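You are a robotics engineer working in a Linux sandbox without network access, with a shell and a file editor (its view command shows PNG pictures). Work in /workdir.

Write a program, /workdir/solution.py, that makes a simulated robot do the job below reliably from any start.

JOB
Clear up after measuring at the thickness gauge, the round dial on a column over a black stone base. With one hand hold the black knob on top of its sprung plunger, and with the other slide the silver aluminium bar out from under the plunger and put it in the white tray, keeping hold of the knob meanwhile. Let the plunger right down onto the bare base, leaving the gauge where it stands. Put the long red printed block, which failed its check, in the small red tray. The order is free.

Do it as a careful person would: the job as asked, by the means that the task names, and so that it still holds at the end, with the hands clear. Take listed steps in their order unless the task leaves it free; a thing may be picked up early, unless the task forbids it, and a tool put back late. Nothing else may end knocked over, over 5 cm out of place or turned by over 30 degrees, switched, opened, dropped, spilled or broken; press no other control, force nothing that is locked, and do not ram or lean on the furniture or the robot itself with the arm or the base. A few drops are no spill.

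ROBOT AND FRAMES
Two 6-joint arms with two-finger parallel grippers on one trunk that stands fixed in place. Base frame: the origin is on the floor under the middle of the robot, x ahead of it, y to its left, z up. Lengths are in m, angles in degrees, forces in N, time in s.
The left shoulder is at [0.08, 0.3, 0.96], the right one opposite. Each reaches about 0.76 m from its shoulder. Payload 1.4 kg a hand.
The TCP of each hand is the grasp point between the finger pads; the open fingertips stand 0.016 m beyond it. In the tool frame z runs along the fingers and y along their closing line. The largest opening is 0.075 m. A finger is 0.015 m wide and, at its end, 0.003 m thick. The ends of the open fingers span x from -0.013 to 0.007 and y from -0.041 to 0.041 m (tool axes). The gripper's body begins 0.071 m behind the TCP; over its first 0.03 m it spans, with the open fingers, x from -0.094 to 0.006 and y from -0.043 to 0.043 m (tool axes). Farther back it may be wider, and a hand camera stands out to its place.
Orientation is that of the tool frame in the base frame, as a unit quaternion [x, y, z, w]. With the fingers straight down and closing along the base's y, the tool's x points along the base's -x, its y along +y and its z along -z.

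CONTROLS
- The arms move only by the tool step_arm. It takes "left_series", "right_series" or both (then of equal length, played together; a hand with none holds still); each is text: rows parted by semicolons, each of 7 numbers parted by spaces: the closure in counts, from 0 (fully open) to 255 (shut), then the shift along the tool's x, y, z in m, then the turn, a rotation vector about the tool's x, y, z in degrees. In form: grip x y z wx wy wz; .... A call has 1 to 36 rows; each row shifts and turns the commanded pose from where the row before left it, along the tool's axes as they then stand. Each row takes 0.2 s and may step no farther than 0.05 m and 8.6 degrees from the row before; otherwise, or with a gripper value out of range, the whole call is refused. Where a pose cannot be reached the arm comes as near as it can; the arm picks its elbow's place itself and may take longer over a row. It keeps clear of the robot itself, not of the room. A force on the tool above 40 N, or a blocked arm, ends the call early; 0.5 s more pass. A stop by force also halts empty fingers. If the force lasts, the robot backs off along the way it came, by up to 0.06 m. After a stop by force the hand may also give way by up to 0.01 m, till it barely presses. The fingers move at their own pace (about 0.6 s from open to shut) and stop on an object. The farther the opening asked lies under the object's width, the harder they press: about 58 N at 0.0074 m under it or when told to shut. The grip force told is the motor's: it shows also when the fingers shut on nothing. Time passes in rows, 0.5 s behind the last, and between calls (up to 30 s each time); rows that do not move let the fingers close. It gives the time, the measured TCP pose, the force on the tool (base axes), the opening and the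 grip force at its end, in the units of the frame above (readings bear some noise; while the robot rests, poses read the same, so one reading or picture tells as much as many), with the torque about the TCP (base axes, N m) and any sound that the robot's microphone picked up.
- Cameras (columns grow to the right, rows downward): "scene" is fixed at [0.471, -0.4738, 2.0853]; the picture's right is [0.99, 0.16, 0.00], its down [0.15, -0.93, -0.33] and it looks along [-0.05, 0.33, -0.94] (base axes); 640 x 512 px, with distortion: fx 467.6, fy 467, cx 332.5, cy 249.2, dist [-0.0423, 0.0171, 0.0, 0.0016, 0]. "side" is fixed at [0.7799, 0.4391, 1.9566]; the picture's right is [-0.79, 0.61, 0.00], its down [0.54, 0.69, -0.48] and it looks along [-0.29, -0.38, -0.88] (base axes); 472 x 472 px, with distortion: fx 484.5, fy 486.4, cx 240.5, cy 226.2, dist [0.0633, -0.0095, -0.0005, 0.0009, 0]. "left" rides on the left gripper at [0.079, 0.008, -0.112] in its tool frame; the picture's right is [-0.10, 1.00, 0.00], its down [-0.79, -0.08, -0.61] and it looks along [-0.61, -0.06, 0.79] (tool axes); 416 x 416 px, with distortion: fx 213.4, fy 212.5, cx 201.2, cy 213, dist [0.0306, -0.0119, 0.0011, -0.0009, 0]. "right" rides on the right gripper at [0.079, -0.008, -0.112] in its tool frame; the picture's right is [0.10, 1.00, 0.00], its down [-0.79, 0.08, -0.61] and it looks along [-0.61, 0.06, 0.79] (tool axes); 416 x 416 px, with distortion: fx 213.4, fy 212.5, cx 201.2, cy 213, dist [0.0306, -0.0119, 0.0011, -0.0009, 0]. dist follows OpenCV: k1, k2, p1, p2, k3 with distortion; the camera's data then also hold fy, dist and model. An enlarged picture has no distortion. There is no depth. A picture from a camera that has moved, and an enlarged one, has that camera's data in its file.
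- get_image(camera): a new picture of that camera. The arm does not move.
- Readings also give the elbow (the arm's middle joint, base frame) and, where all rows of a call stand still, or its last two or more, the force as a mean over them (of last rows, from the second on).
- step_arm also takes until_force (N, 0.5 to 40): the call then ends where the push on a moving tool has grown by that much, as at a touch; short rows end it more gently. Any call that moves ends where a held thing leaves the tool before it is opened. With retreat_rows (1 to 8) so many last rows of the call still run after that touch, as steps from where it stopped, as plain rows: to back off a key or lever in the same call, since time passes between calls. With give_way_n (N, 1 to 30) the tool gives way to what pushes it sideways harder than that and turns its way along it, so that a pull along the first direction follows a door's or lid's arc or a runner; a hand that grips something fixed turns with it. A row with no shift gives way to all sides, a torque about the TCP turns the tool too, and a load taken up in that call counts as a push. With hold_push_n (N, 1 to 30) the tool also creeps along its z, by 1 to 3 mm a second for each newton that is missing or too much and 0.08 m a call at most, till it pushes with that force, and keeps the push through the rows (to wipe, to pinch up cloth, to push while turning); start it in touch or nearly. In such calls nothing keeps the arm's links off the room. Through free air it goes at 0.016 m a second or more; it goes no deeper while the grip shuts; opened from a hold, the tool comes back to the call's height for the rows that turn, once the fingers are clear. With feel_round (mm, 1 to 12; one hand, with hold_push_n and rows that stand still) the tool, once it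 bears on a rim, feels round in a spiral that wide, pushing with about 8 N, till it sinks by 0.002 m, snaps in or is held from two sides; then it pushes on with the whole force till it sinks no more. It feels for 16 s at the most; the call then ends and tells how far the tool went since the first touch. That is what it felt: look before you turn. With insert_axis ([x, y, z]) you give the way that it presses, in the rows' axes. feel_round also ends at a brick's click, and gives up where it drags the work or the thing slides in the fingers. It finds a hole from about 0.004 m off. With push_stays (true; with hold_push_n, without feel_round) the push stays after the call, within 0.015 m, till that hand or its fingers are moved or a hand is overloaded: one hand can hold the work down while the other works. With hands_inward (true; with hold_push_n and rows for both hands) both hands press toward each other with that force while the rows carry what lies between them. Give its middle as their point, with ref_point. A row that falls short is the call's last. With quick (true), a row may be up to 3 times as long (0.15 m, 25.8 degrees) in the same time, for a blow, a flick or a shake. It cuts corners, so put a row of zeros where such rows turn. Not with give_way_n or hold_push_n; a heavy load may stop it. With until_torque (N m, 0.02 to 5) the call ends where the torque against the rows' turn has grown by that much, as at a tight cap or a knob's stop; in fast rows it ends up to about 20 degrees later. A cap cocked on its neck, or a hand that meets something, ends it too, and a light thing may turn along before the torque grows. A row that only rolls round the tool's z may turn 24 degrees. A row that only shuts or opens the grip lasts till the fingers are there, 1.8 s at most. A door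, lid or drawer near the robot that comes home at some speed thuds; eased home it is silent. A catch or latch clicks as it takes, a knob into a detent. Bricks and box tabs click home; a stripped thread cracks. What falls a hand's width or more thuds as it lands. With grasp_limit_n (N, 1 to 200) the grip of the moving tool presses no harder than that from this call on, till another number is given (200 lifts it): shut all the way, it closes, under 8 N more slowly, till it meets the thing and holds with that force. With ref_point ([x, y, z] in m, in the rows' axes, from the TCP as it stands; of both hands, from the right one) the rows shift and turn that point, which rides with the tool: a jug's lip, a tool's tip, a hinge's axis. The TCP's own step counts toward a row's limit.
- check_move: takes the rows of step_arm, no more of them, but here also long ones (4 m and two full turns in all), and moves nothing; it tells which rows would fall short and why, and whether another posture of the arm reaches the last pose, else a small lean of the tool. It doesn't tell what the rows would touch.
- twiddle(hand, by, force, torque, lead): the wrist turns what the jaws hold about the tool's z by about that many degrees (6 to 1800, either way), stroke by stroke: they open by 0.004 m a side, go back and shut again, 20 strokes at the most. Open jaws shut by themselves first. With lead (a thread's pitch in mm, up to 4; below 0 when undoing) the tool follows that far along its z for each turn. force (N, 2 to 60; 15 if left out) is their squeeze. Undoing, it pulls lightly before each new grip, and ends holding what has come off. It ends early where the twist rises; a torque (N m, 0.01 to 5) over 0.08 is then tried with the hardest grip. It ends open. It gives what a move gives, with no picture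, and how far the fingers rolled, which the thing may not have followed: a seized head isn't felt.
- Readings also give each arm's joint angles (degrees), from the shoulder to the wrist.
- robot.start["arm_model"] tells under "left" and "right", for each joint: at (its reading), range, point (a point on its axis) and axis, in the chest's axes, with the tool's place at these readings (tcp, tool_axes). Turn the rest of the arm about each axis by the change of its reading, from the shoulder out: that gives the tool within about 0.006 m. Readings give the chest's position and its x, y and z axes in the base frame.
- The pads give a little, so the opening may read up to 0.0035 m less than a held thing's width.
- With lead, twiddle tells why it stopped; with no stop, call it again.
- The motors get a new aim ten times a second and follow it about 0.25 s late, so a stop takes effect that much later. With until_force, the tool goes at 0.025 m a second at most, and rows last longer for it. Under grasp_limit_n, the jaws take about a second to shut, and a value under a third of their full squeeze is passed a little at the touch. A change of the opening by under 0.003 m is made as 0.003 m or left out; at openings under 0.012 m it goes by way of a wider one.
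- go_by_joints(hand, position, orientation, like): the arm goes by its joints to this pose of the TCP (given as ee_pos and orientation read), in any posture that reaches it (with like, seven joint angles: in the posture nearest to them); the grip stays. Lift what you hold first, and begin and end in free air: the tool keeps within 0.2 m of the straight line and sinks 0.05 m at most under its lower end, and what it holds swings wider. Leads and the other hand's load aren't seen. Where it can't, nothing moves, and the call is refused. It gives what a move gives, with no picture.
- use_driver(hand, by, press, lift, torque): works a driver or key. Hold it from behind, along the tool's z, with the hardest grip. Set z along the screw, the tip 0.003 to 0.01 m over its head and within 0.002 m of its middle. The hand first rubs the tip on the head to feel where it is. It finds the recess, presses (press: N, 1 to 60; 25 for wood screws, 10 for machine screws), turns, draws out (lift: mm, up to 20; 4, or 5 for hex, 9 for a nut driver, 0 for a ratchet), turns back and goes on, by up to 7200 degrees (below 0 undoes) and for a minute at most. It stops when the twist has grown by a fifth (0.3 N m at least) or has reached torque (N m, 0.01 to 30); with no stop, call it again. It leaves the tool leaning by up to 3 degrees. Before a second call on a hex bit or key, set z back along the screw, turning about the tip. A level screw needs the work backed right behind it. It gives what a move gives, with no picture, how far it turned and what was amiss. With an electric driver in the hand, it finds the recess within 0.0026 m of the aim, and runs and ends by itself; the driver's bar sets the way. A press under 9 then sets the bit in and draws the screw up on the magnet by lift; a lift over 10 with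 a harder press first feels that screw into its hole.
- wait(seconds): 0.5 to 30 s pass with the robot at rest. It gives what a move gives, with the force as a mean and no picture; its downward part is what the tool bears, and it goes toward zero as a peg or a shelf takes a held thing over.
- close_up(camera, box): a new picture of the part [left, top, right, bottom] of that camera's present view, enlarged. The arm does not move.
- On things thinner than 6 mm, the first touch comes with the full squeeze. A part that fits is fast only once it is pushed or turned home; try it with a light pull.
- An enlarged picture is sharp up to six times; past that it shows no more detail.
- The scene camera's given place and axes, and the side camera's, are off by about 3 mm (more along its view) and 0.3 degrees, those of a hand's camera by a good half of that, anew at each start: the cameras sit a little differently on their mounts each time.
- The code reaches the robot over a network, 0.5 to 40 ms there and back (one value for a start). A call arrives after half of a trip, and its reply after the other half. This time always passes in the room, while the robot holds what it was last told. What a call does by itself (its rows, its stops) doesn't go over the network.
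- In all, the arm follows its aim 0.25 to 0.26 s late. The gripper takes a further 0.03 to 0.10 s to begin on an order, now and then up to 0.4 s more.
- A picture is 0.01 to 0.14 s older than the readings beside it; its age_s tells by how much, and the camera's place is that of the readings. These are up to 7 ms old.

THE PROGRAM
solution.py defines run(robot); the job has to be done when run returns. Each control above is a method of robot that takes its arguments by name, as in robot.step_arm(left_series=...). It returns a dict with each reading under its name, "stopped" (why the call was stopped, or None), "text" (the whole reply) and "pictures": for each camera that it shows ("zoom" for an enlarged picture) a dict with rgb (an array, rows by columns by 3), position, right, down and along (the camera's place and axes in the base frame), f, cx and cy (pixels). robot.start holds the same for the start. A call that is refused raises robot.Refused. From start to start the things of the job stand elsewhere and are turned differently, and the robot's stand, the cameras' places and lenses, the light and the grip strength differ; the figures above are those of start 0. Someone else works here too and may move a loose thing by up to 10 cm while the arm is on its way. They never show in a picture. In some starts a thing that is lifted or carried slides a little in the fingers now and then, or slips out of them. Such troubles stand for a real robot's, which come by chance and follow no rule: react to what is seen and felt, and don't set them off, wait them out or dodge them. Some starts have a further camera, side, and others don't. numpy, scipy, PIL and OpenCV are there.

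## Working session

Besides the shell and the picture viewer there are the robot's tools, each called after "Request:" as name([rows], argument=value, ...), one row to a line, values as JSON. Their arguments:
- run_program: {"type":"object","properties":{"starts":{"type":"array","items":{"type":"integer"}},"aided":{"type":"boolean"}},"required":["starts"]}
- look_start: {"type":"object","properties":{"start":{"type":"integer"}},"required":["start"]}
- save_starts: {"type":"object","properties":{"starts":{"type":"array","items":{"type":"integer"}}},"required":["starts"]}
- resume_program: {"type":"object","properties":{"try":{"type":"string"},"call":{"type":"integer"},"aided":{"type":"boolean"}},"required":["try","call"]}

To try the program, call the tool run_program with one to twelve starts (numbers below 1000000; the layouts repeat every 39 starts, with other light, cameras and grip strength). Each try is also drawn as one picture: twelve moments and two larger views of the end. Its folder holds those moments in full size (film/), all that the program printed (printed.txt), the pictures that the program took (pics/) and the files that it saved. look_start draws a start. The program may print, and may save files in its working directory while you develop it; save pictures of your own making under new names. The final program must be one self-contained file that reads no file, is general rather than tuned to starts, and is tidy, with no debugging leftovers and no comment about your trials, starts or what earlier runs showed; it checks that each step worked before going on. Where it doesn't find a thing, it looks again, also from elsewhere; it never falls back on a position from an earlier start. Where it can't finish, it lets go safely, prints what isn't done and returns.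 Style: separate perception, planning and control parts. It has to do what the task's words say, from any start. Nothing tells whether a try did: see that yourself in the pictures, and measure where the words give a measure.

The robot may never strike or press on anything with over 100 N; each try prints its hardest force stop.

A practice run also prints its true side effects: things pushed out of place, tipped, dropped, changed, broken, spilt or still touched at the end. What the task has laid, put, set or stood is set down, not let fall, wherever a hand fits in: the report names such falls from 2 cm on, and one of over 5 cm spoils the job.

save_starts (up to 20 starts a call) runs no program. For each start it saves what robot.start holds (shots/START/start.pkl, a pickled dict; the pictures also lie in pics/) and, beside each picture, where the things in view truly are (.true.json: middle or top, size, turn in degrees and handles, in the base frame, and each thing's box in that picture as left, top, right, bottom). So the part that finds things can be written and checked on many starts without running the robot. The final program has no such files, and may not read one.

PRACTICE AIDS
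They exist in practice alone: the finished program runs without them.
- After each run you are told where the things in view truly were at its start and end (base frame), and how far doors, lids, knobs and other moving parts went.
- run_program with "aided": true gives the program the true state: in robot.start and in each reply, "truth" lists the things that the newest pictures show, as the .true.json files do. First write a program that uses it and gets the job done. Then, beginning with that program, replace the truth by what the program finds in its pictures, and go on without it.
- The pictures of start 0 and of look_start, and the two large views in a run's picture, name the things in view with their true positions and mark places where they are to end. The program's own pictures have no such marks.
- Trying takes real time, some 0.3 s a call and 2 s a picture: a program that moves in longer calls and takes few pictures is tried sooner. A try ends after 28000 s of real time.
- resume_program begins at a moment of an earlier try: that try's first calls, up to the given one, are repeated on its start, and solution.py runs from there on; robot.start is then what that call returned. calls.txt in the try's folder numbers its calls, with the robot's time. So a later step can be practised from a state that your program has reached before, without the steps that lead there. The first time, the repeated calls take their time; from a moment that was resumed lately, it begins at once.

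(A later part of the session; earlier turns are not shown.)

Request:
run_program(starts=[780,781,782,783,784,785,786,787,788,789,790,791])

```text
start 780: the program ran to its end; ended at 187 s after 149 calls; force stops 0; side effects: none; picture: runs/020_start780/film.png
truly, at the start (base frame, m): thickness gauge lifting knob middle [0.497, -0.02, 1.087], slid to 0.0195 (shut 0.0, open 0.04); profile offcut middle [0.502, -0.01, 0.91], turned -90.0 degrees; flake tray middle [0.555, 0.307, 0.88], turned 165.0 degrees; rough printed block middle [0.493, -0.326, 0.872], turned -7.0 degrees; red parts tray middle [0.586, -0.488, 0.873], turned 111.0 degrees; thickness gauge middle [0.53, -0.02, 0.975], turned -90.0 degrees; assembly bench prints drawer middle [0.646, -0.47, 0.745], slid to 0.0 (shut 0.0, open 0.33); thickness gauge power switch middle [0.56, -0.02, 1.037], turned to -12.0 degrees (shut -12.0, open 12.0); assembly bench fittings drawer middle [0.646, 0.08, 0.745], slid to 0.0 (shut 0.0, open 0.33); printed gear middle [0.76, 0.27, 0.869], turned -90.0 degrees; printed knob middle [0.75, -0.17, 0.871], turned -90.0 degrees; ribbon roll middle [0.78, -0.34, 0.881], turned -90.0 degrees; ribbon roll middle [0.78, -0.25, 0.881], turned -90.0 degrees; printed housing middle [0.78, 0.36, 0.869], turned -90.0 degrees; battery cell middle [0.765, -0.46, 0.869], turned -90.0 degrees; first printed roller bearing middle [0.79, 0.18, 0.879], slid to 0.0 (shut 0.0, open 0.006)
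truly, at the end (base frame, m): thickness gauge lifting knob middle [0.497, -0.02, 1.067], slid to -0.0 (shut 0.0, open 0.04); profile offcut middle [0.559, 0.311, 0.874], turned 39.0 degrees; flake tray middle [0.555, 0.307, 0.88], turned 165.0 degrees; rough printed block middle [0.582, -0.486, 0.876], turned -157.0 degrees; red parts tray middle [0.586, -0.486, 0.873], turned 111.0 degrees; thickness gauge zero button middle [0.48, -0.02, 1.003], slid to -0.0 (shut 0.0, open 0.003); thickness gauge power switch middle [0.56, -0.02, 1.037], turned to -12.0 degrees (shut -12.0, open 12.0); thickness gauge middle [0.53, -0.02, 0.975], turned -90.0 degrees; assembly bench prints drawer middle [0.646, -0.47, 0.745], slid to 0.0 (shut 0.0, open 0.33); printed gear middle [0.76, 0.27, 0.869], turned -90.0 degrees
truly, parts that move: thickness gauge lifting knob slides from 0 (shut) to 40 (open) mm: 19.5 at the start, -0 to 31.9 on the way, -0 at the end; assembly bench prints drawer slides from 0 (shut) to 330 (open) mm: 0 at the start, 0 to 0 on the way, 0 at the end; thickness gauge power switch turns from -12 (shut) to 12 (open) degrees: -12 at the start, -12 to -12 on the way, -12 at the end; assembly bench fittings drawer slides from 0 (shut) to 330 (open) mm: 0 at the start, 0 to 0 on the way, 0 at the end; first printed roller bearing slides from 0 (shut) to 6 (open) mm: 0 at the start, 0 to 0 on the way, 0 at the end; thickness gauge zero button slides from 0 (shut) to 3 (open) mm: -0 at the start, -0 to -0 on the way, -0 at the end; second printed roller bearing slides from 0 (shut) to 6 (open) mm: 0 at the start, 0 to 0 on the way, 0 at the end; third printed roller bearing slides from 0 (shut) to 6 (open) mm: 0 at the start, 0 to 0 on the way, 0 at the end

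start 781: the program ran to its end; ended at 265 s after 189 calls; force stops 0; side effects: none; picture: runs/020_start781/film.png
truly, at the start (base frame, m): thickness gauge lifting knob middle [0.547, 0.03, 1.087], slid to 0.0195 (shut 0.0, open 0.04); profile offcut middle [0.552, 0.04, 0.91], turned -90.0 degrees; flake tray middle [0.576, 0.287, 0.88], turned 107.0 degrees; rough printed block middle [0.62, -0.092, 0.872], turned -135.0 degrees; red parts tray middle [0.727, -0.277, 0.873], turned -67.0 degrees; thickness gauge zero button middle [0.53, 0.03, 1.003], slid to -0.0 (shut 0.0, open 0.003); thickness gauge middle [0.58, 0.03, 0.975], turned -90.0 degrees; assembly bench prints drawer middle [0.696, -0.42, 0.745], slid to 0.0 (shut 0.0, open 0.33); assembly bench fittings drawer middle [0.696, 0.13, 0.745], slid to 0.0 (shut 0.0, open 0.33); thickness gauge power switch middle [0.61, 0.03, 1.037], turned to -12.0 degrees (shut -12.0, open 12.0); printed gear middle [0.81, 0.32, 0.869], turned -90.0 degrees; battery cell middle [0.815, -0.41, 0.869], turned -90.0 degrees; ribbon roll middle [0.83, -0.29, 0.881], turned -90.0 degrees; printed knob middle [0.8, -0.12, 0.871], turned -90.0 degrees; ribbon roll middle [0.83, -0.2, 0.881], turned -90.0 degrees; printed housing middle [0.83, 0.41, 0.869], turned -90.0 degrees
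truly, at the end (base frame, m): thickness gauge lifting knob middle [0.547, 0.03, 1.067], slid to -0.0 (shut 0.0, open 0.04); profile offcut middle [0.578, 0.288, 0.874], turned -19.0 degrees; flake tray middle [0.576, 0.287, 0.88], turned 107.0 degrees; rough printed block middle [0.729, -0.276, 0.876], turned -157.0 degrees; red parts tray middle [0.727, -0.277, 0.873], turned -67.0 degrees; thickness gauge zero button middle [0.53, 0.03, 1.003], slid to -0.0 (shut 0.0, open 0.003); thickness gauge middle [0.58, 0.03, 0.975], turned -90.0 degrees; thickness gauge power switch middle [0.61, 0.03, 1.037], turned to -12.0 degrees (shut -12.0, open 12.0)
truly, parts that move: thickness gauge lifting knob slides from 0 (shut) to 40 (open) mm: 19.5 at the start, -0 to 30.7 on the way, -0 at the end; thickness gauge zero button slides from 0 (shut) to 3 (open) mm: -0 at the start, -0 to -0 on the way, -0 at the end; assembly bench prints drawer slides from 0 (shut) to 330 (open) mm: 0 at the start, 0 to 0 on the way, 0 at the end; assembly bench fittings drawer slides from 0 (shut) to 330 (open) mm: 0 at the start, 0 to 0 on the way, 0 at the end; thickness gauge power switch turns from -12 (shut) to 12 (open) degrees: -12 at the start, -12 to -12 on the way, -12 at the end; tag printer print button slides from 0 (shut) to 3 (open) mm: -0 at the start, -0 to -0 on the way, -0 at the end; cell tester cradle spring contact slides from 0 (shut) to 5 (open) mm: -0 at the start, -0 to -0 on the way, -0 at the end; second printed roller bearing slides from 0 (shut) to 6 (open) mm: 0 at the start, 0 to 0 on the way, 0 at the end

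start 782: the program ran to its end; ended at 207 s after 157 calls; force stops 0; side effects: none; picture: runs/020_start782/film.png
truly, at the start (base frame, m): thickness gauge lifting knob middle [0.497, -0.02, 1.087], slid to 0.0195 (shut 0.0, open 0.04); profile offcut middle [0.502, -0.01, 0.91], turned -90.0 degrees; flake tray middle [0.593, 0.198, 0.88], turned 78.0 degrees; rough printed block middle [0.626, -0.275, 0.872], turned 91.0 degrees; red parts tray middle [0.614, -0.405, 0.873], turned 116.0 degrees; thickness gauge middle [0.53, -0.02, 0.975], turned -90.0 degrees; thickness gauge zero button middle [0.48, -0.02, 1.003], slid to -0.0 (shut 0.0, open 0.003); assembly bench prints drawer middle [0.646, -0.47, 0.745], slid to 0.0 (shut 0.0, open 0.33); thickness gauge power switch middle [0.56, -0.02, 1.037], turned to -12.0 degrees (shut -12.0, open 12.0); assembly bench fittings drawer middle [0.646, 0.08, 0.745], slid to 0.0 (shut 0.0, open 0.33); printed gear middle [0.76, 0.27, 0.869], turned -90.0 degrees; printed knob middle [0.75, -0.17, 0.871], turned -90.0 degrees; ribbon roll middle [0.78, -0.34, 0.881], turned -90.0 degrees; ribbon roll middle [0.78, -0.25, 0.881], turned -90.0 degrees; printed housing middle [0.78, 0.36, 0.869], turned -90.0 degrees; battery cell middle [0.765, -0.46, 0.869], turned -90.0 degrees
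truly, at the end (base frame, m): thickness gauge lifting knob middle [0.497, -0.02, 1.067], slid to -0.0 (shut 0.0, open 0.04); profile offcut middle [0.597, 0.199, 0.874], turned 21.0 degrees; flake tray middle [0.593, 0.198, 0.88], turned 78.0 degrees; rough printed block middle [0.61, -0.4, 0.876], turned 28.0 degrees; red parts tray middle [0.612, -0.401, 0.873], turned 118.0 degrees; thickness gauge zero button middle [0.481, -0.02, 1.003], slid to -0.0 (shut 0.0, open 0.003); thickness gauge middle [0.53, -0.02, 0.975], turned -90.0 degrees; thickness gauge power switch middle [0.56, -0.02, 1.037], turned to -12.0 degrees (shut -12.0, open 12.0); assembly bench prints drawer middle [0.646, -0.47, 0.745], slid to 0.0 (shut 0.0, open 0.33); printed gear middle [0.76, 0.27, 0.869], turned -90.0 degrees
truly, parts that move: thickness gauge lifting knob slides from 0 (shut) to 40 (open) mm: 19.5 at the start, -0 to 29 on the way, -0 at the end; thickness gauge zero button slides from 0 (shut) to 3 (open) mm: -0 at the start, -0 to -0 on the way, -0 at the end; assembly bench prints drawer slides from 0 (shut) to 330 (open) mm: 0 at the start, 0 to 0 on the way, 0 at the end; thickness gauge power switch turns from -12 (shut) to 12 (open) degrees: -12 at the start, -12 to -12 on the way, -12 at the end; assembly bench fittings drawer slides from 0 (shut) to 330 (open) mm: 0 at the start, 0 to 0 on the way, 0 at the end; tag printer power switch turns from -12 (shut) to 12 (open) degrees: -12 at the start, -12 to -12 on the way, -12 at the end; second printed roller bearing slides from 0 (shut) to 6 (open) mm: 0 at the start, 0 to 0 on the way, 0 at the end; first printed roller bearing slides from 0 (shut) to 6 (open) mm: 0 at the start, 0 to 0 on the way, 0 at the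 end

start 783: the program ran to its end; ended at 250 s after 186 calls; force stops 0; side effects: none; picture: runs/020_start783/film.png
truly, at the start (base frame, m): thickness gauge lifting knob middle [0.497, -0.02, 1.087], slid to 0.0195 (shut 0.0, open 0.04); profile offcut middle [0.502, -0.01, 0.91], turned -90.0 degrees; flake tray middle [0.552, 0.258, 0.88], turned -61.0 degrees; rough printed block middle [0.674, -0.244, 0.872], turned -173.0 degrees; red parts tray middle [0.532, -0.374, 0.873], turned 4.0 degrees; thickness gauge middle [0.53, -0.02, 0.975], turned -90.0 degrees; thickness gauge zero button middle [0.48, -0.02, 1.003], slid to -0.0 (shut 0.0, open 0.003); assembly bench prints drawer middle [0.646, -0.47, 0.745], slid to 0.0 (shut 0.0, open 0.33); thickness gauge power switch middle [0.56, -0.02, 1.037], turned to -12.0 degrees (shut -12.0, open 12.0); assembly bench fittings drawer middle [0.646, 0.08, 0.745], slid to 0.0 (shut 0.0, open 0.33); printed gear middle [0.76, 0.27, 0.869], turned -90.0 degrees; printed knob middle [0.75, -0.17, 0.871], turned -90.0 degrees; ribbon roll middle [0.78, -0.34, 0.881], turned -90.0 degrees; ribbon roll middle [0.78, -0.25, 0.881], turned -90.0 degrees; printed housing middle [0.78, 0.36, 0.869], turned -90.0 degrees; battery cell middle [0.765, -0.46, 0.869], turned -90.0 degrees
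truly, at the end (base frame, m): thickness gauge lifting knob middle [0.497, -0.02, 1.067], slid to -0.0 (shut 0.0, open 0.04); profile offcut middle [0.556, 0.26, 0.874], turned -4.0 degrees; flake tray middle [0.552, 0.258, 0.88], turned -61.0 degrees; rough printed block middle [0.531, -0.373, 0.876], turned 94.0 degrees; red parts tray middle [0.533, -0.374, 0.873], turned 4.0 degrees; thickness gauge zero button middle [0.48, -0.02, 1.003], slid to -0.0 (shut 0.0, open 0.003); thickness gauge power switch middle [0.56, -0.02, 1.037], turned to -12.0 degrees (shut -12.0, open 12.0); thickness gauge middle [0.53, -0.02, 0.975], turned -90.0 degrees; assembly bench prints drawer middle [0.646, -0.47, 0.745], slid to 0.0 (shut 0.0, open 0.33); printed gear middle [0.76, 0.27, 0.869], turned -90.0 degrees
truly, parts that move: thickness gauge lifting knob slides from 0 (shut) to 40 (open) mm: 19.5 at the start, -0 to 33.3 on the way, -0 at the end; thickness gauge zero button slides from 0 (shut) to 3 (open) mm: -0 at the start, -0 to -0 on the way, -0 at the end; assembly bench prints drawer slides from 0 (shut) to 330 (open) mm: 0 at the start, 0 to 0 on the way, 0 at the end; thickness gauge power switch turns from -12 (shut) to 12 (open) degrees: -12 at the start, -12 to -12 on the way, -12 at the end; assembly bench fittings drawer slides from 0 (shut) to 330 (open) mm: 0 at the start, 0 to 0 on the way, 0 at the end; second printed roller bearing slides from 0 (shut) to 6 (open) mm: 0 at the start, 0 to 0 on the way, 0 at the end; first printed roller bearing slides from 0 (shut) to 6 (open) mm: 0 at the start, 0 to 0 on the way, 0 at the end; third printed roller bearing slides from 0 (shut) to 6 (open) mm: 0 at the start, 0 to 0 on the way, 0 at the end

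start 784: the program ran to its end; ended at 358 s after 268 calls; force stops 0; side effects: none; picture: runs/020_start784/film.png
truly, at the start (base frame, m): thickness gauge lifting knob middle [0.547, -0.32, 1.087], slid to 0.0195 (shut 0.0, open 0.04); profile offcut middle [0.552, -0.31, 0.91], turned -90.0 degrees; flake tray middle [0.699, -0.152, 0.88], turned -23.0 degrees; rough printed block middle [0.622, -0.587, 0.872], turned 72.0 degrees; red parts tray middle [0.621, -0.712, 0.873], turned 180.0 degrees; thickness gauge middle [0.58, -0.32, 0.975], turned -90.0 degrees; assembly bench swatches drawer middle [0.696, 0.33, 0.745], slid to 0.0 (shut 0.0, open 0.33); thickness gauge power switch middle [0.61, -0.32, 1.037], turned to -12.0 degrees (shut -12.0, open 12.0); flexible printed bumper middle [0.8, 0.27, 0.87]; assembly bench fittings drawer middle [0.696, -0.22, 0.745], slid to 0.0 (shut 0.0, open 0.33)
truly, at the end (base frame, m): thickness gauge lifting knob middle [0.547, -0.32, 1.067], slid to -0.0 (shut 0.0, open 0.04); profile offcut middle [0.71, -0.123, 0.874], turned -74.0 degrees; flake tray middle [0.709, -0.123, 0.88], turned -19.0 degrees; rough printed block middle [0.618, -0.712, 0.876], turned 89.0 degrees; red parts tray middle [0.617, -0.712, 0.873], turned 176.0 degrees; thickness gauge zero button middle [0.531, -0.32, 1.003], slid to -0.0 (shut 0.0, open 0.003); thickness gauge middle [0.58, -0.32, 0.975], turned -90.0 degrees; thickness gauge power switch middle [0.61, -0.32, 1.037], turned to -12.0 degrees (shut -12.0, open 12.0)
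truly, parts that move: thickness gauge lifting knob slides from 0 (shut) to 40 (open) mm: 19.5 at the start, -0 to 35.2 on the way, -0 at the end; assembly bench swatches drawer slides from 0 (shut) to 330 (open) mm: 0 at the start, 0 to 0 on the way, 0 at the end; thickness gauge power switch turns from -12 (shut) to 12 (open) degrees: -12 at the start, -12 to -12 on the way, -12 at the end; assembly bench fittings drawer slides from 0 (shut) to 330 (open) mm: 0 at the start, 0 to 0 on the way, 0 at the end; assembly bench prints drawer slides from 0 (shut) to 330 (open) mm: 0 at the start, 0 to 0 on the way, 0 at the end; cell tester cradle spring contact slides from 0 (shut) to 5 (open) mm: -0 at the start, -0 to -0 on the way, -0 at the end; second printed roller bearing slides from 0 (shut) to 6 (open) mm: 0 at the start, 0 to 0 on the way, 0 at the end; first printed roller bearing slides from 0 (shut) to 6 (open) mm: 0 at the start, 0 to 0 on the way, 0 at the end

start 785: the program ran to its end; ended at 196 s after 148 calls; force stops 0; side effects: none; picture: runs/020_start785/film.png
truly, at the start (base frame, m): thickness gauge lifting knob middle [0.497, 0.08, 1.087], slid to 0.0195 (shut 0.0, open 0.04); profile offcut middle [0.502, 0.09, 0.91], turned -90.0 degrees; flake tray middle [0.563, 0.304, 0.88], turned 153.0 degrees; rough printed block middle [0.566, -0.276, 0.872], turned 180.0 degrees; red parts tray middle [0.483, -0.324, 0.873], turned 174.0 degrees; thickness gauge middle [0.53, 0.08, 0.975], turned -90.0 degrees; assembly bench prints drawer middle [0.646, -0.37, 0.745], slid to 0.0 (shut 0.0, open 0.33); assembly bench fittings drawer middle [0.646, 0.18, 0.745], slid to 0.0 (shut 0.0, open 0.33); thickness gauge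 power switch middle [0.56, 0.08, 1.037], turned to -12.0 degrees (shut -12.0, open 12.0); printed gear middle [0.76, 0.37, 0.869], turned -90.0 degrees; battery cell middle [0.765, -0.36, 0.869], turned -90.0 degrees; ribbon roll middle [0.78, -0.24, 0.881], turned -90.0 degrees; printed bracket middle [0.75, 0.12, 0.877], turned -90.0 degrees; first printed roller bearing middle [0.79, 0.28, 0.879], slid to 0.0 (shut 0.0, open 0.006); printed roller middle [0.79, 0.28, 0.868], turned -90.0 degrees; battery cell middle [0.765, -0.45, 0.869], turned -90.0 degrees
truly, at the end (base frame, m): thickness gauge lifting knob middle [0.497, 0.08, 1.067], slid to -0.0 (shut 0.0, open 0.04); profile offcut middle [0.568, 0.306, 0.874], turned 30.0 degrees; flake tray middle [0.563, 0.304, 0.88], turned 153.0 degrees; rough printed block middle [0.491, -0.326, 0.876], turned 87.0 degrees; red parts tray middle [0.489, -0.325, 0.873], turned 177.0 degrees; thickness gauge middle [0.53, 0.08, 0.975], turned -90.0 degrees; thickness gauge power switch middle [0.56, 0.08, 1.037], turned to -12.0 degrees (shut -12.0, open 12.0); assembly bench prints drawer middle [0.646, -0.37, 0.745], slid to 0.0 (shut 0.0, open 0.33); assembly bench fittings drawer middle [0.646, 0.18, 0.745], slid to 0.0 (shut 0.0, open 0.33); printed gear middle [0.76, 0.37, 0.869], turned -90.0 degrees
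truly, parts that move: thickness gauge lifting knob slides from 0 (shut) to 40 (open) mm: 19.5 at the start, -0 to 34.2 on the way, -0 at the end; assembly bench prints drawer slides from 0 (shut) to 330 (open) mm: 0 at the start, 0 to 0 on the way, 0 at the end; assembly bench fittings drawer slides from 0 (shut) to 330 (open) mm: 0 at the start, 0 to 0 on the way, 0 at the end; thickness gauge power switch turns from -12 (shut) to 12 (open) degrees: -12 at the start, -12 to -12 on the way, -12 at the end; first printed roller bearing slides from 0 (shut) to 6 (open) mm: 0 at the start, 0 to 0 on the way, 0 at the end; second printed roller bearing slides from 0 (shut) to 6 (open) mm: 0 at the start, 0 to 0 on the way, 0 at the end; thickness gauge zero button slides from 0 (shut) to 3 (open) mm: -0 at the start, -0 to -0 on the way, -0 at the end; second printed housing brass insert slides from 0 (shut) to 6 (open) mm: 0 at the start, 0 to 0 on the way, 0 at the end

start 786: the program ran to its end; ended at 188 s after 151 calls; force stops 0; side effects: none; picture: runs/020_start786/film.png
truly, at the start (base frame, m): thickness gauge lifting knob middle [0.497, 0.08, 1.087], slid to 0.0195 (shut 0.0, open 0.04); profile offcut middle [0.502, 0.09, 0.91], turned -90.0 degrees; flake tray middle [0.562, 0.278, 0.88], turned -12.0 degrees; rough printed block middle [0.509, -0.079, 0.872], turned 138.0 degrees; red parts tray middle [0.6, -0.394, 0.873], turned -129.0 degrees; thickness gauge middle [0.53, 0.08, 0.975], turned -90.0 degrees; assembly bench prints drawer middle [0.646, -0.37, 0.745], slid to 0.0 (shut 0.0, open 0.33); assembly bench fittings drawer middle [0.646, 0.18, 0.745], slid to 0.0 (shut 0.0, open 0.33); thickness gauge power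 switch middle [0.56, 0.08, 1.037], turned to -12.0 degrees (shut -12.0, open 12.0); printed gear middle [0.76, 0.37, 0.869], turned -90.0 degrees; battery cell middle [0.765, -0.36, 0.869], turned -90.0 degrees; ribbon roll middle [0.78, -0.24, 0.881], turned -90.0 degrees; first printed roller bearing middle [0.79, 0.28, 0.879], slid to 0.0 (shut 0.0, open 0.006); printed roller middle [0.79, 0.28, 0.868], turned -90.0 degrees; printed bracket middle [0.75, 0.12, 0.877], turned -90.0 degrees; battery cell middle [0.765, -0.45, 0.869], turned -90.0 degrees
truly, at the end (base frame, m): thickness gauge lifting knob middle [0.497, 0.08, 1.067], slid to -0.0 (shut 0.0, open 0.04); profile offcut middle [0.566, 0.282, 0.874], turned 42.0 degrees; flake tray middle [0.562, 0.278, 0.88], turned -12.0 degrees; rough printed block middle [0.596, -0.398, 0.876], turned 139.0 degrees; red parts tray middle [0.597, -0.4, 0.873], turned -133.0 degrees; thickness gauge zero button middle [0.481, 0.08, 1.003], slid to -0.0 (shut 0.0, open 0.003); thickness gauge power switch middle [0.56, 0.08, 1.037], turned to -12.0 degrees (shut -12.0, open 12.0); thickness gauge middle [0.53, 0.08, 0.975], turned -90.0 degrees; assembly bench prints drawer middle [0.646, -0.37, 0.745], slid to 0.0 (shut 0.0, open 0.33); assembly bench fittings drawer middle [0.646, 0.18, 0.745], slid to 0.0 (shut 0.0, open 0.33)
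truly, parts that move: thickness gauge lifting knob slides from 0 (shut) to 40 (open) mm: 19.5 at the start, -0 to 33.2 on the way, -0 at the end; assembly bench prints drawer slides from 0 (shut) to 330 (open) mm: 0 at the start, 0 to 0 on the way, 0 at the end; assembly bench fittings drawer slides from 0 (shut) to 330 (open) mm: 0 at the start, 0 to 0 on the way, 0 at the end; thickness gauge power switch turns from -12 (shut) to 12 (open) degrees: -12 at the start, -12 to -12 on the way, -12 at the end; first printed roller bearing slides from 0 (shut) to 6 (open) mm: 0 at the start, 0 to 0 on the way, 0 at the end; second printed roller bearing slides from 0 (shut) to 6 (open) mm: 0 at the start, 0 to 0 on the way, 0 at the end; thickness gauge zero button slides from 0 (shut) to 3 (open) mm: -0 at the start, -0 to -0 on the way, -0 at the end; third printed roller bearing slides from 0 (shut) to 6 (open) mm: 0 at the start, 0 to 0 on the way, 0 at the end

start 787: the program ran to its end; ended at 420 s after 310 calls; force stops 0; side effects: none; picture: runs/020_start787/film.png
truly, at the start (base frame, m): thickness gauge lifting knob middle [0.497, -0.37, 1.087], slid to 0.0195 (shut 0.0, open 0.04); profile offcut middle [0.502, -0.36, 0.91], turned -90.0 degrees; flake tray middle [0.656, -0.219, 0.88], turned 177.0 degrees; rough printed block middle [0.665, -0.595, 0.872], turned -144.0 degrees; red parts tray middle [0.596, -0.72, 0.873], turned -164.0 degrees; assembly bench swatches drawer middle [0.646, 0.28, 0.745], slid to 0.0 (shut 0.0, open 0.33); flexible printed bumper middle [0.75, 0.32, 0.87]; flexible printed bumper middle [0.75, 0.22, 0.87]; thickness gauge zero button middle [0.48, -0.37, 1.003], slid to -0.0 (shut 0.0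, open 0.003); thickness gauge middle [0.53, -0.37, 0.975], turned -90.0 degrees; printed housing middle [0.79, 0.1, 0.869], turned -90.0 degrees
truly, at the end (base frame, m): thickness gauge lifting knob middle [0.497, -0.37, 1.067], slid to -0.0 (shut 0.0, open 0.04); profile offcut middle [0.658, -0.221, 0.874], turned -59.0 degrees; flake tray middle [0.656, -0.221, 0.88], turned 177.0 degrees; rough printed block middle [0.576, -0.707, 0.876], turned -98.0 degrees; red parts tray middle [0.574, -0.708, 0.873], turned 173.0 degrees; thickness gauge zero button middle [0.48, -0.37, 1.003], slid to -0.0 (shut 0.0, open 0.003); thickness gauge power switch middle [0.56, -0.37, 1.037], turned to -12.0 degrees (shut -12.0, open 12.0); thickness gauge middle [0.53, -0.37, 0.975], turned -90.0 degrees; assembly bench fittings drawer middle [0.646, -0.27, 0.745], slid to 0.0 (shut 0.0, open 0.33); assembly bench swatches drawer middle [0.646, 0.28, 0.745], slid to 0.0 (shut 0.0, open 0.33); printed bracket middle [0.75, -0.33, 0.877], turned -90.0 degrees; flexible printed bumper middle [0.75, 0.32, 0.87]; flexible printed bumper middle [0.75, 0.22, 0.87]
truly, parts that move: thickness gauge lifting knob slides from 0 (shut) to 40 (open) mm: 19.5 at the start, -0 to 30.8 on the way, -0 at the end; assembly bench swatches drawer slides from 0 (shut) to 330 (open) mm: 0 at the start, 0 to 0 on the way, 0 at the end; thickness gauge zero button slides from 0 (shut) to 3 (open) mm: -0 at the start, -0 to -0 on the way, -0 at the end; thickness gauge power switch turns from -12 (shut) to 12 (open) degrees: -12 at the start, -12 to -12 on the way, -12 at the end; assembly bench fittings drawer slides from 0 (shut) to 330 (open) mm: 0 at the start, 0 to 0 on the way, 0 at the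 end; assembly bench prints drawer slides from 0 (shut) to 330 (open) mm: 0 at the start, 0 to 0 on the way, 0 at the end; second printed roller bearing slides from 0 (shut) to 6 (open) mm: 0 at the start, 0 to 0 on the way, 0 at the end; first printed roller bearing slides from 0 (shut) to 6 (open) mm: 0 at the start, 0 to 0 on the way, 0 at the end

start 788: the program ran to its end; ended at 177 s after 146 calls; force stops 0; side effects: none; picture: runs/020_start788/film.png
truly, at the start (base frame, m): thickness gauge lifting knob middle [0.497, 0.03, 1.087], slid to 0.0195 (shut 0.0, open 0.04); profile offcut middle [0.502, 0.04, 0.91], turned -90.0 degrees; flake tray middle [0.586, 0.23, 0.88], turned -61.0 degrees; rough printed block middle [0.529, -0.163, 0.872], turned 106.0 degrees; red parts tray middle [0.586, -0.379, 0.873], turned -69.0 degrees; thickness gauge middle [0.53, 0.03, 0.975], turned -90.0 degrees; thickness gauge zero button middle [0.48, 0.03, 1.003], slid to -0.0 (shut 0.0, open 0.003); assembly bench prints drawer middle [0.646, -0.42, 0.745], slid to 0.0 (shut 0.0, open 0.33); assembly bench fittings drawer middle [0.646, 0.13, 0.745], slid to 0.0 (shut 0.0, open 0.33); thickness gauge power switch middle [0.56, 0.03, 1.037], turned to -12.0 degrees (shut -12.0, open 12.0); printed gear middle [0.76, 0.32, 0.869], turned -90.0 degrees; ribbon roll middle [0.78, -0.29, 0.881], turned -90.0 degrees; battery cell middle [0.765, -0.41, 0.869], turned -90.0 degrees; ribbon roll middle [0.78, -0.2, 0.881], turned -90.0 degrees; printed knob middle [0.75, -0.12, 0.871], turned -90.0 degrees; printed housing middle [0.78, 0.41, 0.869], turned -90.0 degrees
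truly, at the end (base frame, m): thickness gauge lifting knob middle [0.497, 0.03, 1.067], slid to -0.0 (shut 0.0, open 0.04); profile offcut middle [0.59, 0.232, 0.874], turned -7.0 degrees; flake tray middle [0.586, 0.23, 0.88], turned -61.0 degrees; rough printed block middle [0.58, -0.381, 0.876], turned 21.0 degrees; red parts tray middle [0.584, -0.379, 0.873], turned -68.0 degrees; thickness gauge zero button middle [0.48, 0.03, 1.003], slid to -0.0 (shut 0.0, open 0.003); thickness gauge middle [0.53, 0.03, 0.975], turned -90.0 degrees; thickness gauge power switch middle [0.56, 0.03, 1.037], turned to -12.0 degrees (shut -12.0, open 12.0); assembly bench prints drawer middle [0.646, -0.42, 0.745], slid to 0.0 (shut 0.0, open 0.33); assembly bench fittings drawer middle [0.646, 0.13, 0.745], slid to 0.0 (shut 0.0, open 0.33); printed gear middle [0.76, 0.32, 0.869], turned -90.0 degrees
truly, parts that move: thickness gauge lifting knob slides from 0 (shut) to 40 (open) mm: 19.5 at the start, -0 to 33.4 on the way, -0 at the end; thickness gauge zero button slides from 0 (shut) to 3 (open) mm: -0 at the start, -0 to -0 on the way, -0 at the end; assembly bench prints drawer slides from 0 (shut) to 330 (open) mm: 0 at the start, 0 to 0 on the way, 0 at the end; assembly bench fittings drawer slides from 0 (shut) to 330 (open) mm: 0 at the start, 0 to 0 on the way, 0 at the end; thickness gauge power switch turns from -12 (shut) to 12 (open) degrees: -12 at the start, -12 to -12 on the way, -12 at the end; second printed roller bearing slides from 0 (shut) to 6 (open) mm: 0 at the start, 0 to 0 on the way, 0 at the end; first printed roller bearing slides from 0 (shut) to 6 (open) mm: 0 at the start, 0 to 0 on the way, 0 at the end; third printed roller bearing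 slides from 0 (shut) to 6 (open) mm: 0 at the start, 0 to 0 on the way, 0 at the end

start 789: the program ran to its end; ended at 191 s after 162 calls; force stops 0; side effects: none; picture: runs/020_start789/film.png
truly, at the start (base frame, m): thickness gauge lifting knob middle [0.497, 0.03, 1.087], slid to 0.0195 (shut 0.0, open 0.04); profile offcut middle [0.502, 0.04, 0.91], turned -90.0 degrees; flake tray middle [0.597, 0.24, 0.88], turned -29.0 degrees; rough printed block middle [0.59, -0.21, 0.872], turned 160.0 degrees; red parts tray middle [0.544, -0.462, 0.873], turned 17.0 degrees; thickness gauge middle [0.53, 0.03, 0.975], turned -90.0 degrees; thickness gauge zero button middle [0.48, 0.03, 1.003], slid to -0.0 (shut 0.0, open 0.003); assembly bench prints drawer middle [0.646, -0.42, 0.745], slid to 0.0 (shut 0.0, open 0.33); assembly bench fittings drawer middle [0.646, 0.13, 0.745], slid to 0.0 (shut 0.0, open 0.33); thickness gauge power switch middle [0.56, 0.03, 1.037], turned to -12.0 degrees (shut -12.0, open 12.0); printed gear middle [0.76, 0.32, 0.869], turned -90.0 degrees; ribbon roll middle [0.78, -0.29, 0.881], turned -90.0 degrees; battery cell middle [0.765, -0.41, 0.869], turned -90.0 degrees; ribbon roll middle [0.78, -0.2, 0.881], turned -90.0 degrees; printed knob middle [0.75, -0.12, 0.871], turned -90.0 degrees; printed housing middle [0.78, 0.41, 0.869], turned -90.0 degrees
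truly, at the end (base frame, m): thickness gauge lifting knob middle [0.497, 0.03, 1.067], slid to -0.0 (shut 0.0, open 0.04); profile offcut middle [0.601, 0.244, 0.874], turned 28.0 degrees; flake tray middle [0.597, 0.24, 0.88], turned -29.0 degrees; rough printed block middle [0.548, -0.462, 0.876], turned 105.0 degrees; red parts tray middle [0.547, -0.46, 0.873], turned 14.0 degrees; thickness gauge zero button middle [0.481, 0.03, 1.003], slid to -0.0 (shut 0.0, open 0.003); thickness gauge power switch middle [0.56, 0.03, 1.037], turned to -12.0 degrees (shut -12.0, open 12.0); thickness gauge middle [0.53, 0.03, 0.975], turned -90.0 degrees; assembly bench prints drawer middle [0.646, -0.42, 0.745], slid to 0.0 (shut 0.0, open 0.33); assembly bench fittings drawer middle [0.646, 0.13, 0.745], slid to 0.0 (shut 0.0, open 0.33); printed gear middle [0.76, 0.32, 0.869], turned -90.0 degrees
truly, parts that move: thickness gauge lifting knob slides from 0 (shut) to 40 (open) mm: 19.5 at the start, 0 to 32.8 on the way, -0 at the end; thickness gauge zero button slides from 0 (shut) to 3 (open) mm: -0 at the start, -0 to -0 on the way, -0 at the end; assembly bench prints drawer slides from 0 (shut) to 330 (open) mm: 0 at the start, 0 to 0 on the way, 0 at the end; assembly bench fittings drawer slides from 0 (shut) to 330 (open) mm: 0 at the start, 0 to 0 on the way, 0 at the end; thickness gauge power switch turns from -12 (shut) to 12 (open) degrees: -12 at the start, -12 to -12 on the way, -12 at the end; second printed roller bearing slides from 0 (shut) to 6 (open) mm: 0 at the start, 0 to 0 on the way, 0 at the end; first printed roller bearing slides from 0 (shut) to 6 (open) mm: 0 at the start, 0 to 0 on the way, 0 at the end; third printed roller bearing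 slides from 0 (shut) to 6 (open) mm: 0 at the start, 0 to 0 on the way, 0 at the end

start 790: the program ran to its end; ended at 65 s after 58 calls; force stops 0; side effects: none; picture: runs/020_start790/film.png
truly, at the start (base frame, m): thickness gauge lifting knob middle [0.514, -0.33, 1.087], slid to 0.0195 (shut 0.0, open 0.04); profile offcut middle [0.525, -0.327, 0.91], turned -135.0 degrees; flake tray middle [0.774, -0.243, 0.88], turned -105.0 degrees; rough printed block middle [0.342, -0.53, 0.872], turned -74.0 degrees; red parts tray middle [0.387, -0.694, 0.873], turned 164.0 degrees; thickness gauge zero button middle [0.502, -0.319, 1.003], slid to -0.0 (shut 0.0, open 0.003); thickness gauge middle [0.537, -0.354, 0.975], turned -135.0 degrees; thickness gauge power switch middle [0.558, -0.374, 1.037], turned to -12.0 degrees (shut -12.0, open 12.0); assembly bench fittings drawer middle [0.69, -0.365, 0.745], slid to 0.0 (shut 0.0, open 0.33); printed knob middle [0.587, -0.615, 0.871], turned -135.0 degrees
truly, at the end (base frame, m): thickness gauge lifting knob middle [0.514, -0.33, 1.087], slid to 0.0195 (shut 0.0, open 0.04); profile offcut middle [0.525, -0.327, 0.91], turned -135.0 degrees; flake tray middle [0.774, -0.243, 0.88], turned -105.0 degrees; rough printed block middle [0.391, -0.696, 0.876], turned -106.0 degrees; red parts tray middle [0.392, -0.695, 0.873], turned 162.0 degrees; thickness gauge zero button middle [0.502, -0.319, 1.003], slid to -0.0 (shut 0.0, open 0.003); thickness gauge power switch middle [0.558, -0.374, 1.037], turned to -12.0 degrees (shut -12.0, open 12.0); thickness gauge middle [0.537, -0.354, 0.975], turned -135.0 degrees; printed knob middle [0.587, -0.615, 0.871], turned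 -135.0 degrees
truly, parts that move: thickness gauge lifting knob slides from 0 (shut) to 40 (open) mm: 19.5 at the start, 19.5 to 19.5 on the way, 19.5 at the end; thickness gauge zero button slides from 0 (shut) to 3 (open) mm: -0 at the start, -0 to -0 on the way, -0 at the end; thickness gauge power switch turns from -12 (shut) to 12 (open) degrees: -12 at the start, -12 to -12 on the way, -12 at the end; assembly bench fittings drawer slides from 0 (shut) to 330 (open) mm: 0 at the start, 0 to 0 on the way, 0 at the end; assembly bench prints drawer slides from 0 (shut) to 330 (open) mm: 0 at the start, 0 to 0 on the way, 0 at the end; tag printer print button slides from 0 (shut) to 3 (open) mm: -0 at the start, -0 to -0 on the way, -0 at the end
Not done: clearing the gauge, because the hands cannot reach both the knob and the bar.

start 791: the program ran to its end; ended at 183 s after 154 calls; force stops 0; side effects: none; picture: runs/020_start791/film.png
truly, at the start (base frame, m): thickness gauge lifting knob middle [0.497, 0.03, 1.087], slid to 0.0195 (shut 0.0, open 0.04); profile offcut middle [0.502, 0.04, 0.91], turned -90.0 degrees; flake tray middle [0.629, 0.212, 0.88], turned -33.0 degrees; rough printed block middle [0.609, -0.094, 0.872], turned 47.0 degrees; red parts tray middle [0.568, -0.402, 0.873], turned -78.0 degrees; thickness gauge middle [0.53, 0.03, 0.975], turned -90.0 degrees; assembly bench prints drawer middle [0.646, -0.42, 0.745], slid to 0.0 (shut 0.0, open 0.33); assembly bench fittings drawer middle [0.646, 0.13, 0.745], slid to 0.0 (shut 0.0, open 0.33); thickness gauge power switch middle [0.56, 0.03, 1.037], turned to -12.0 degrees (shut -12.0, open 12.0); printed gear middle [0.76, 0.32, 0.869], turned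 -90.0 degrees; ribbon roll middle [0.78, -0.29, 0.881], turned -90.0 degrees; battery cell middle [0.765, -0.41, 0.869], turned -90.0 degrees; ribbon roll middle [0.78, -0.2, 0.881], turned -90.0 degrees; printed knob middle [0.75, -0.12, 0.871], turned -90.0 degrees; first printed roller bearing middle [0.79, 0.23, 0.879], slid to 0.0 (shut 0.0, open 0.006); printed housing middle [0.78, 0.41, 0.869], turned -90.0 degrees
truly, at the end (base frame, m): thickness gauge lifting knob middle [0.497, 0.03, 1.067], slid to -0.0 (shut 0.0, open 0.04); profile offcut middle [0.633, 0.214, 0.874], turned 20.0 degrees; flake tray middle [0.629, 0.212, 0.88], turned -33.0 degrees; rough printed block middle [0.564, -0.402, 0.876], turned 10.0 degrees; red parts tray middle [0.568, -0.402, 0.873], turned -78.0 degrees; thickness gauge zero button middle [0.48, 0.03, 1.003], slid to -0.0 (shut 0.0, open 0.003); thickness gauge middle [0.53, 0.03, 0.975], turned -90.0 degrees; thickness gauge power switch middle [0.56, 0.03, 1.037], turned to -12.0 degrees (shut -12.0, open 12.0); assembly bench prints drawer middle [0.646, -0.42, 0.745], slid to 0.0 (shut 0.0, open 0.33); assembly bench fittings drawer middle [0.646, 0.13, 0.745], slid to 0.0 (shut 0.0, open 0.33); printed gear middle [0.76, 0.32, 0.869], turned -90.0 degrees
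truly, parts that move: thickness gauge lifting knob slides from 0 (shut) to 40 (open) mm: 19.5 at the start, -0 to 31.6 on the way, -0 at the end; assembly bench prints drawer slides from 0 (shut) to 330 (open) mm: 0 at the start, 0 to 0 on the way, 0 at the end; assembly bench fittings drawer slides from 0 (shut) to 330 (open) mm: 0 at the start, 0 to 0 on the way, 0 at the end; thickness gauge power switch turns from -12 (shut) to 12 (open) degrees: -12 at the start, -12 to -12 on the way, -12 at the end; first printed roller bearing slides from 0 (shut) to 6 (open) mm: 0 at the start, 0 to 0 on the way, 0 at the end; thickness gauge zero button slides from 0 (shut) to 3 (open) mm: -0 at the start, -0 to -0 on the way, -0 at the end; second printed roller bearing slides from 0 (shut) to 6 (open) mm: 0 at the start, 0 to 0 on the way, 0 at the end; third printed roller bearing slides from 0 (shut) to 6 (open) mm: 0 at the start, 0 to 0 on the way, 0 at the end
```

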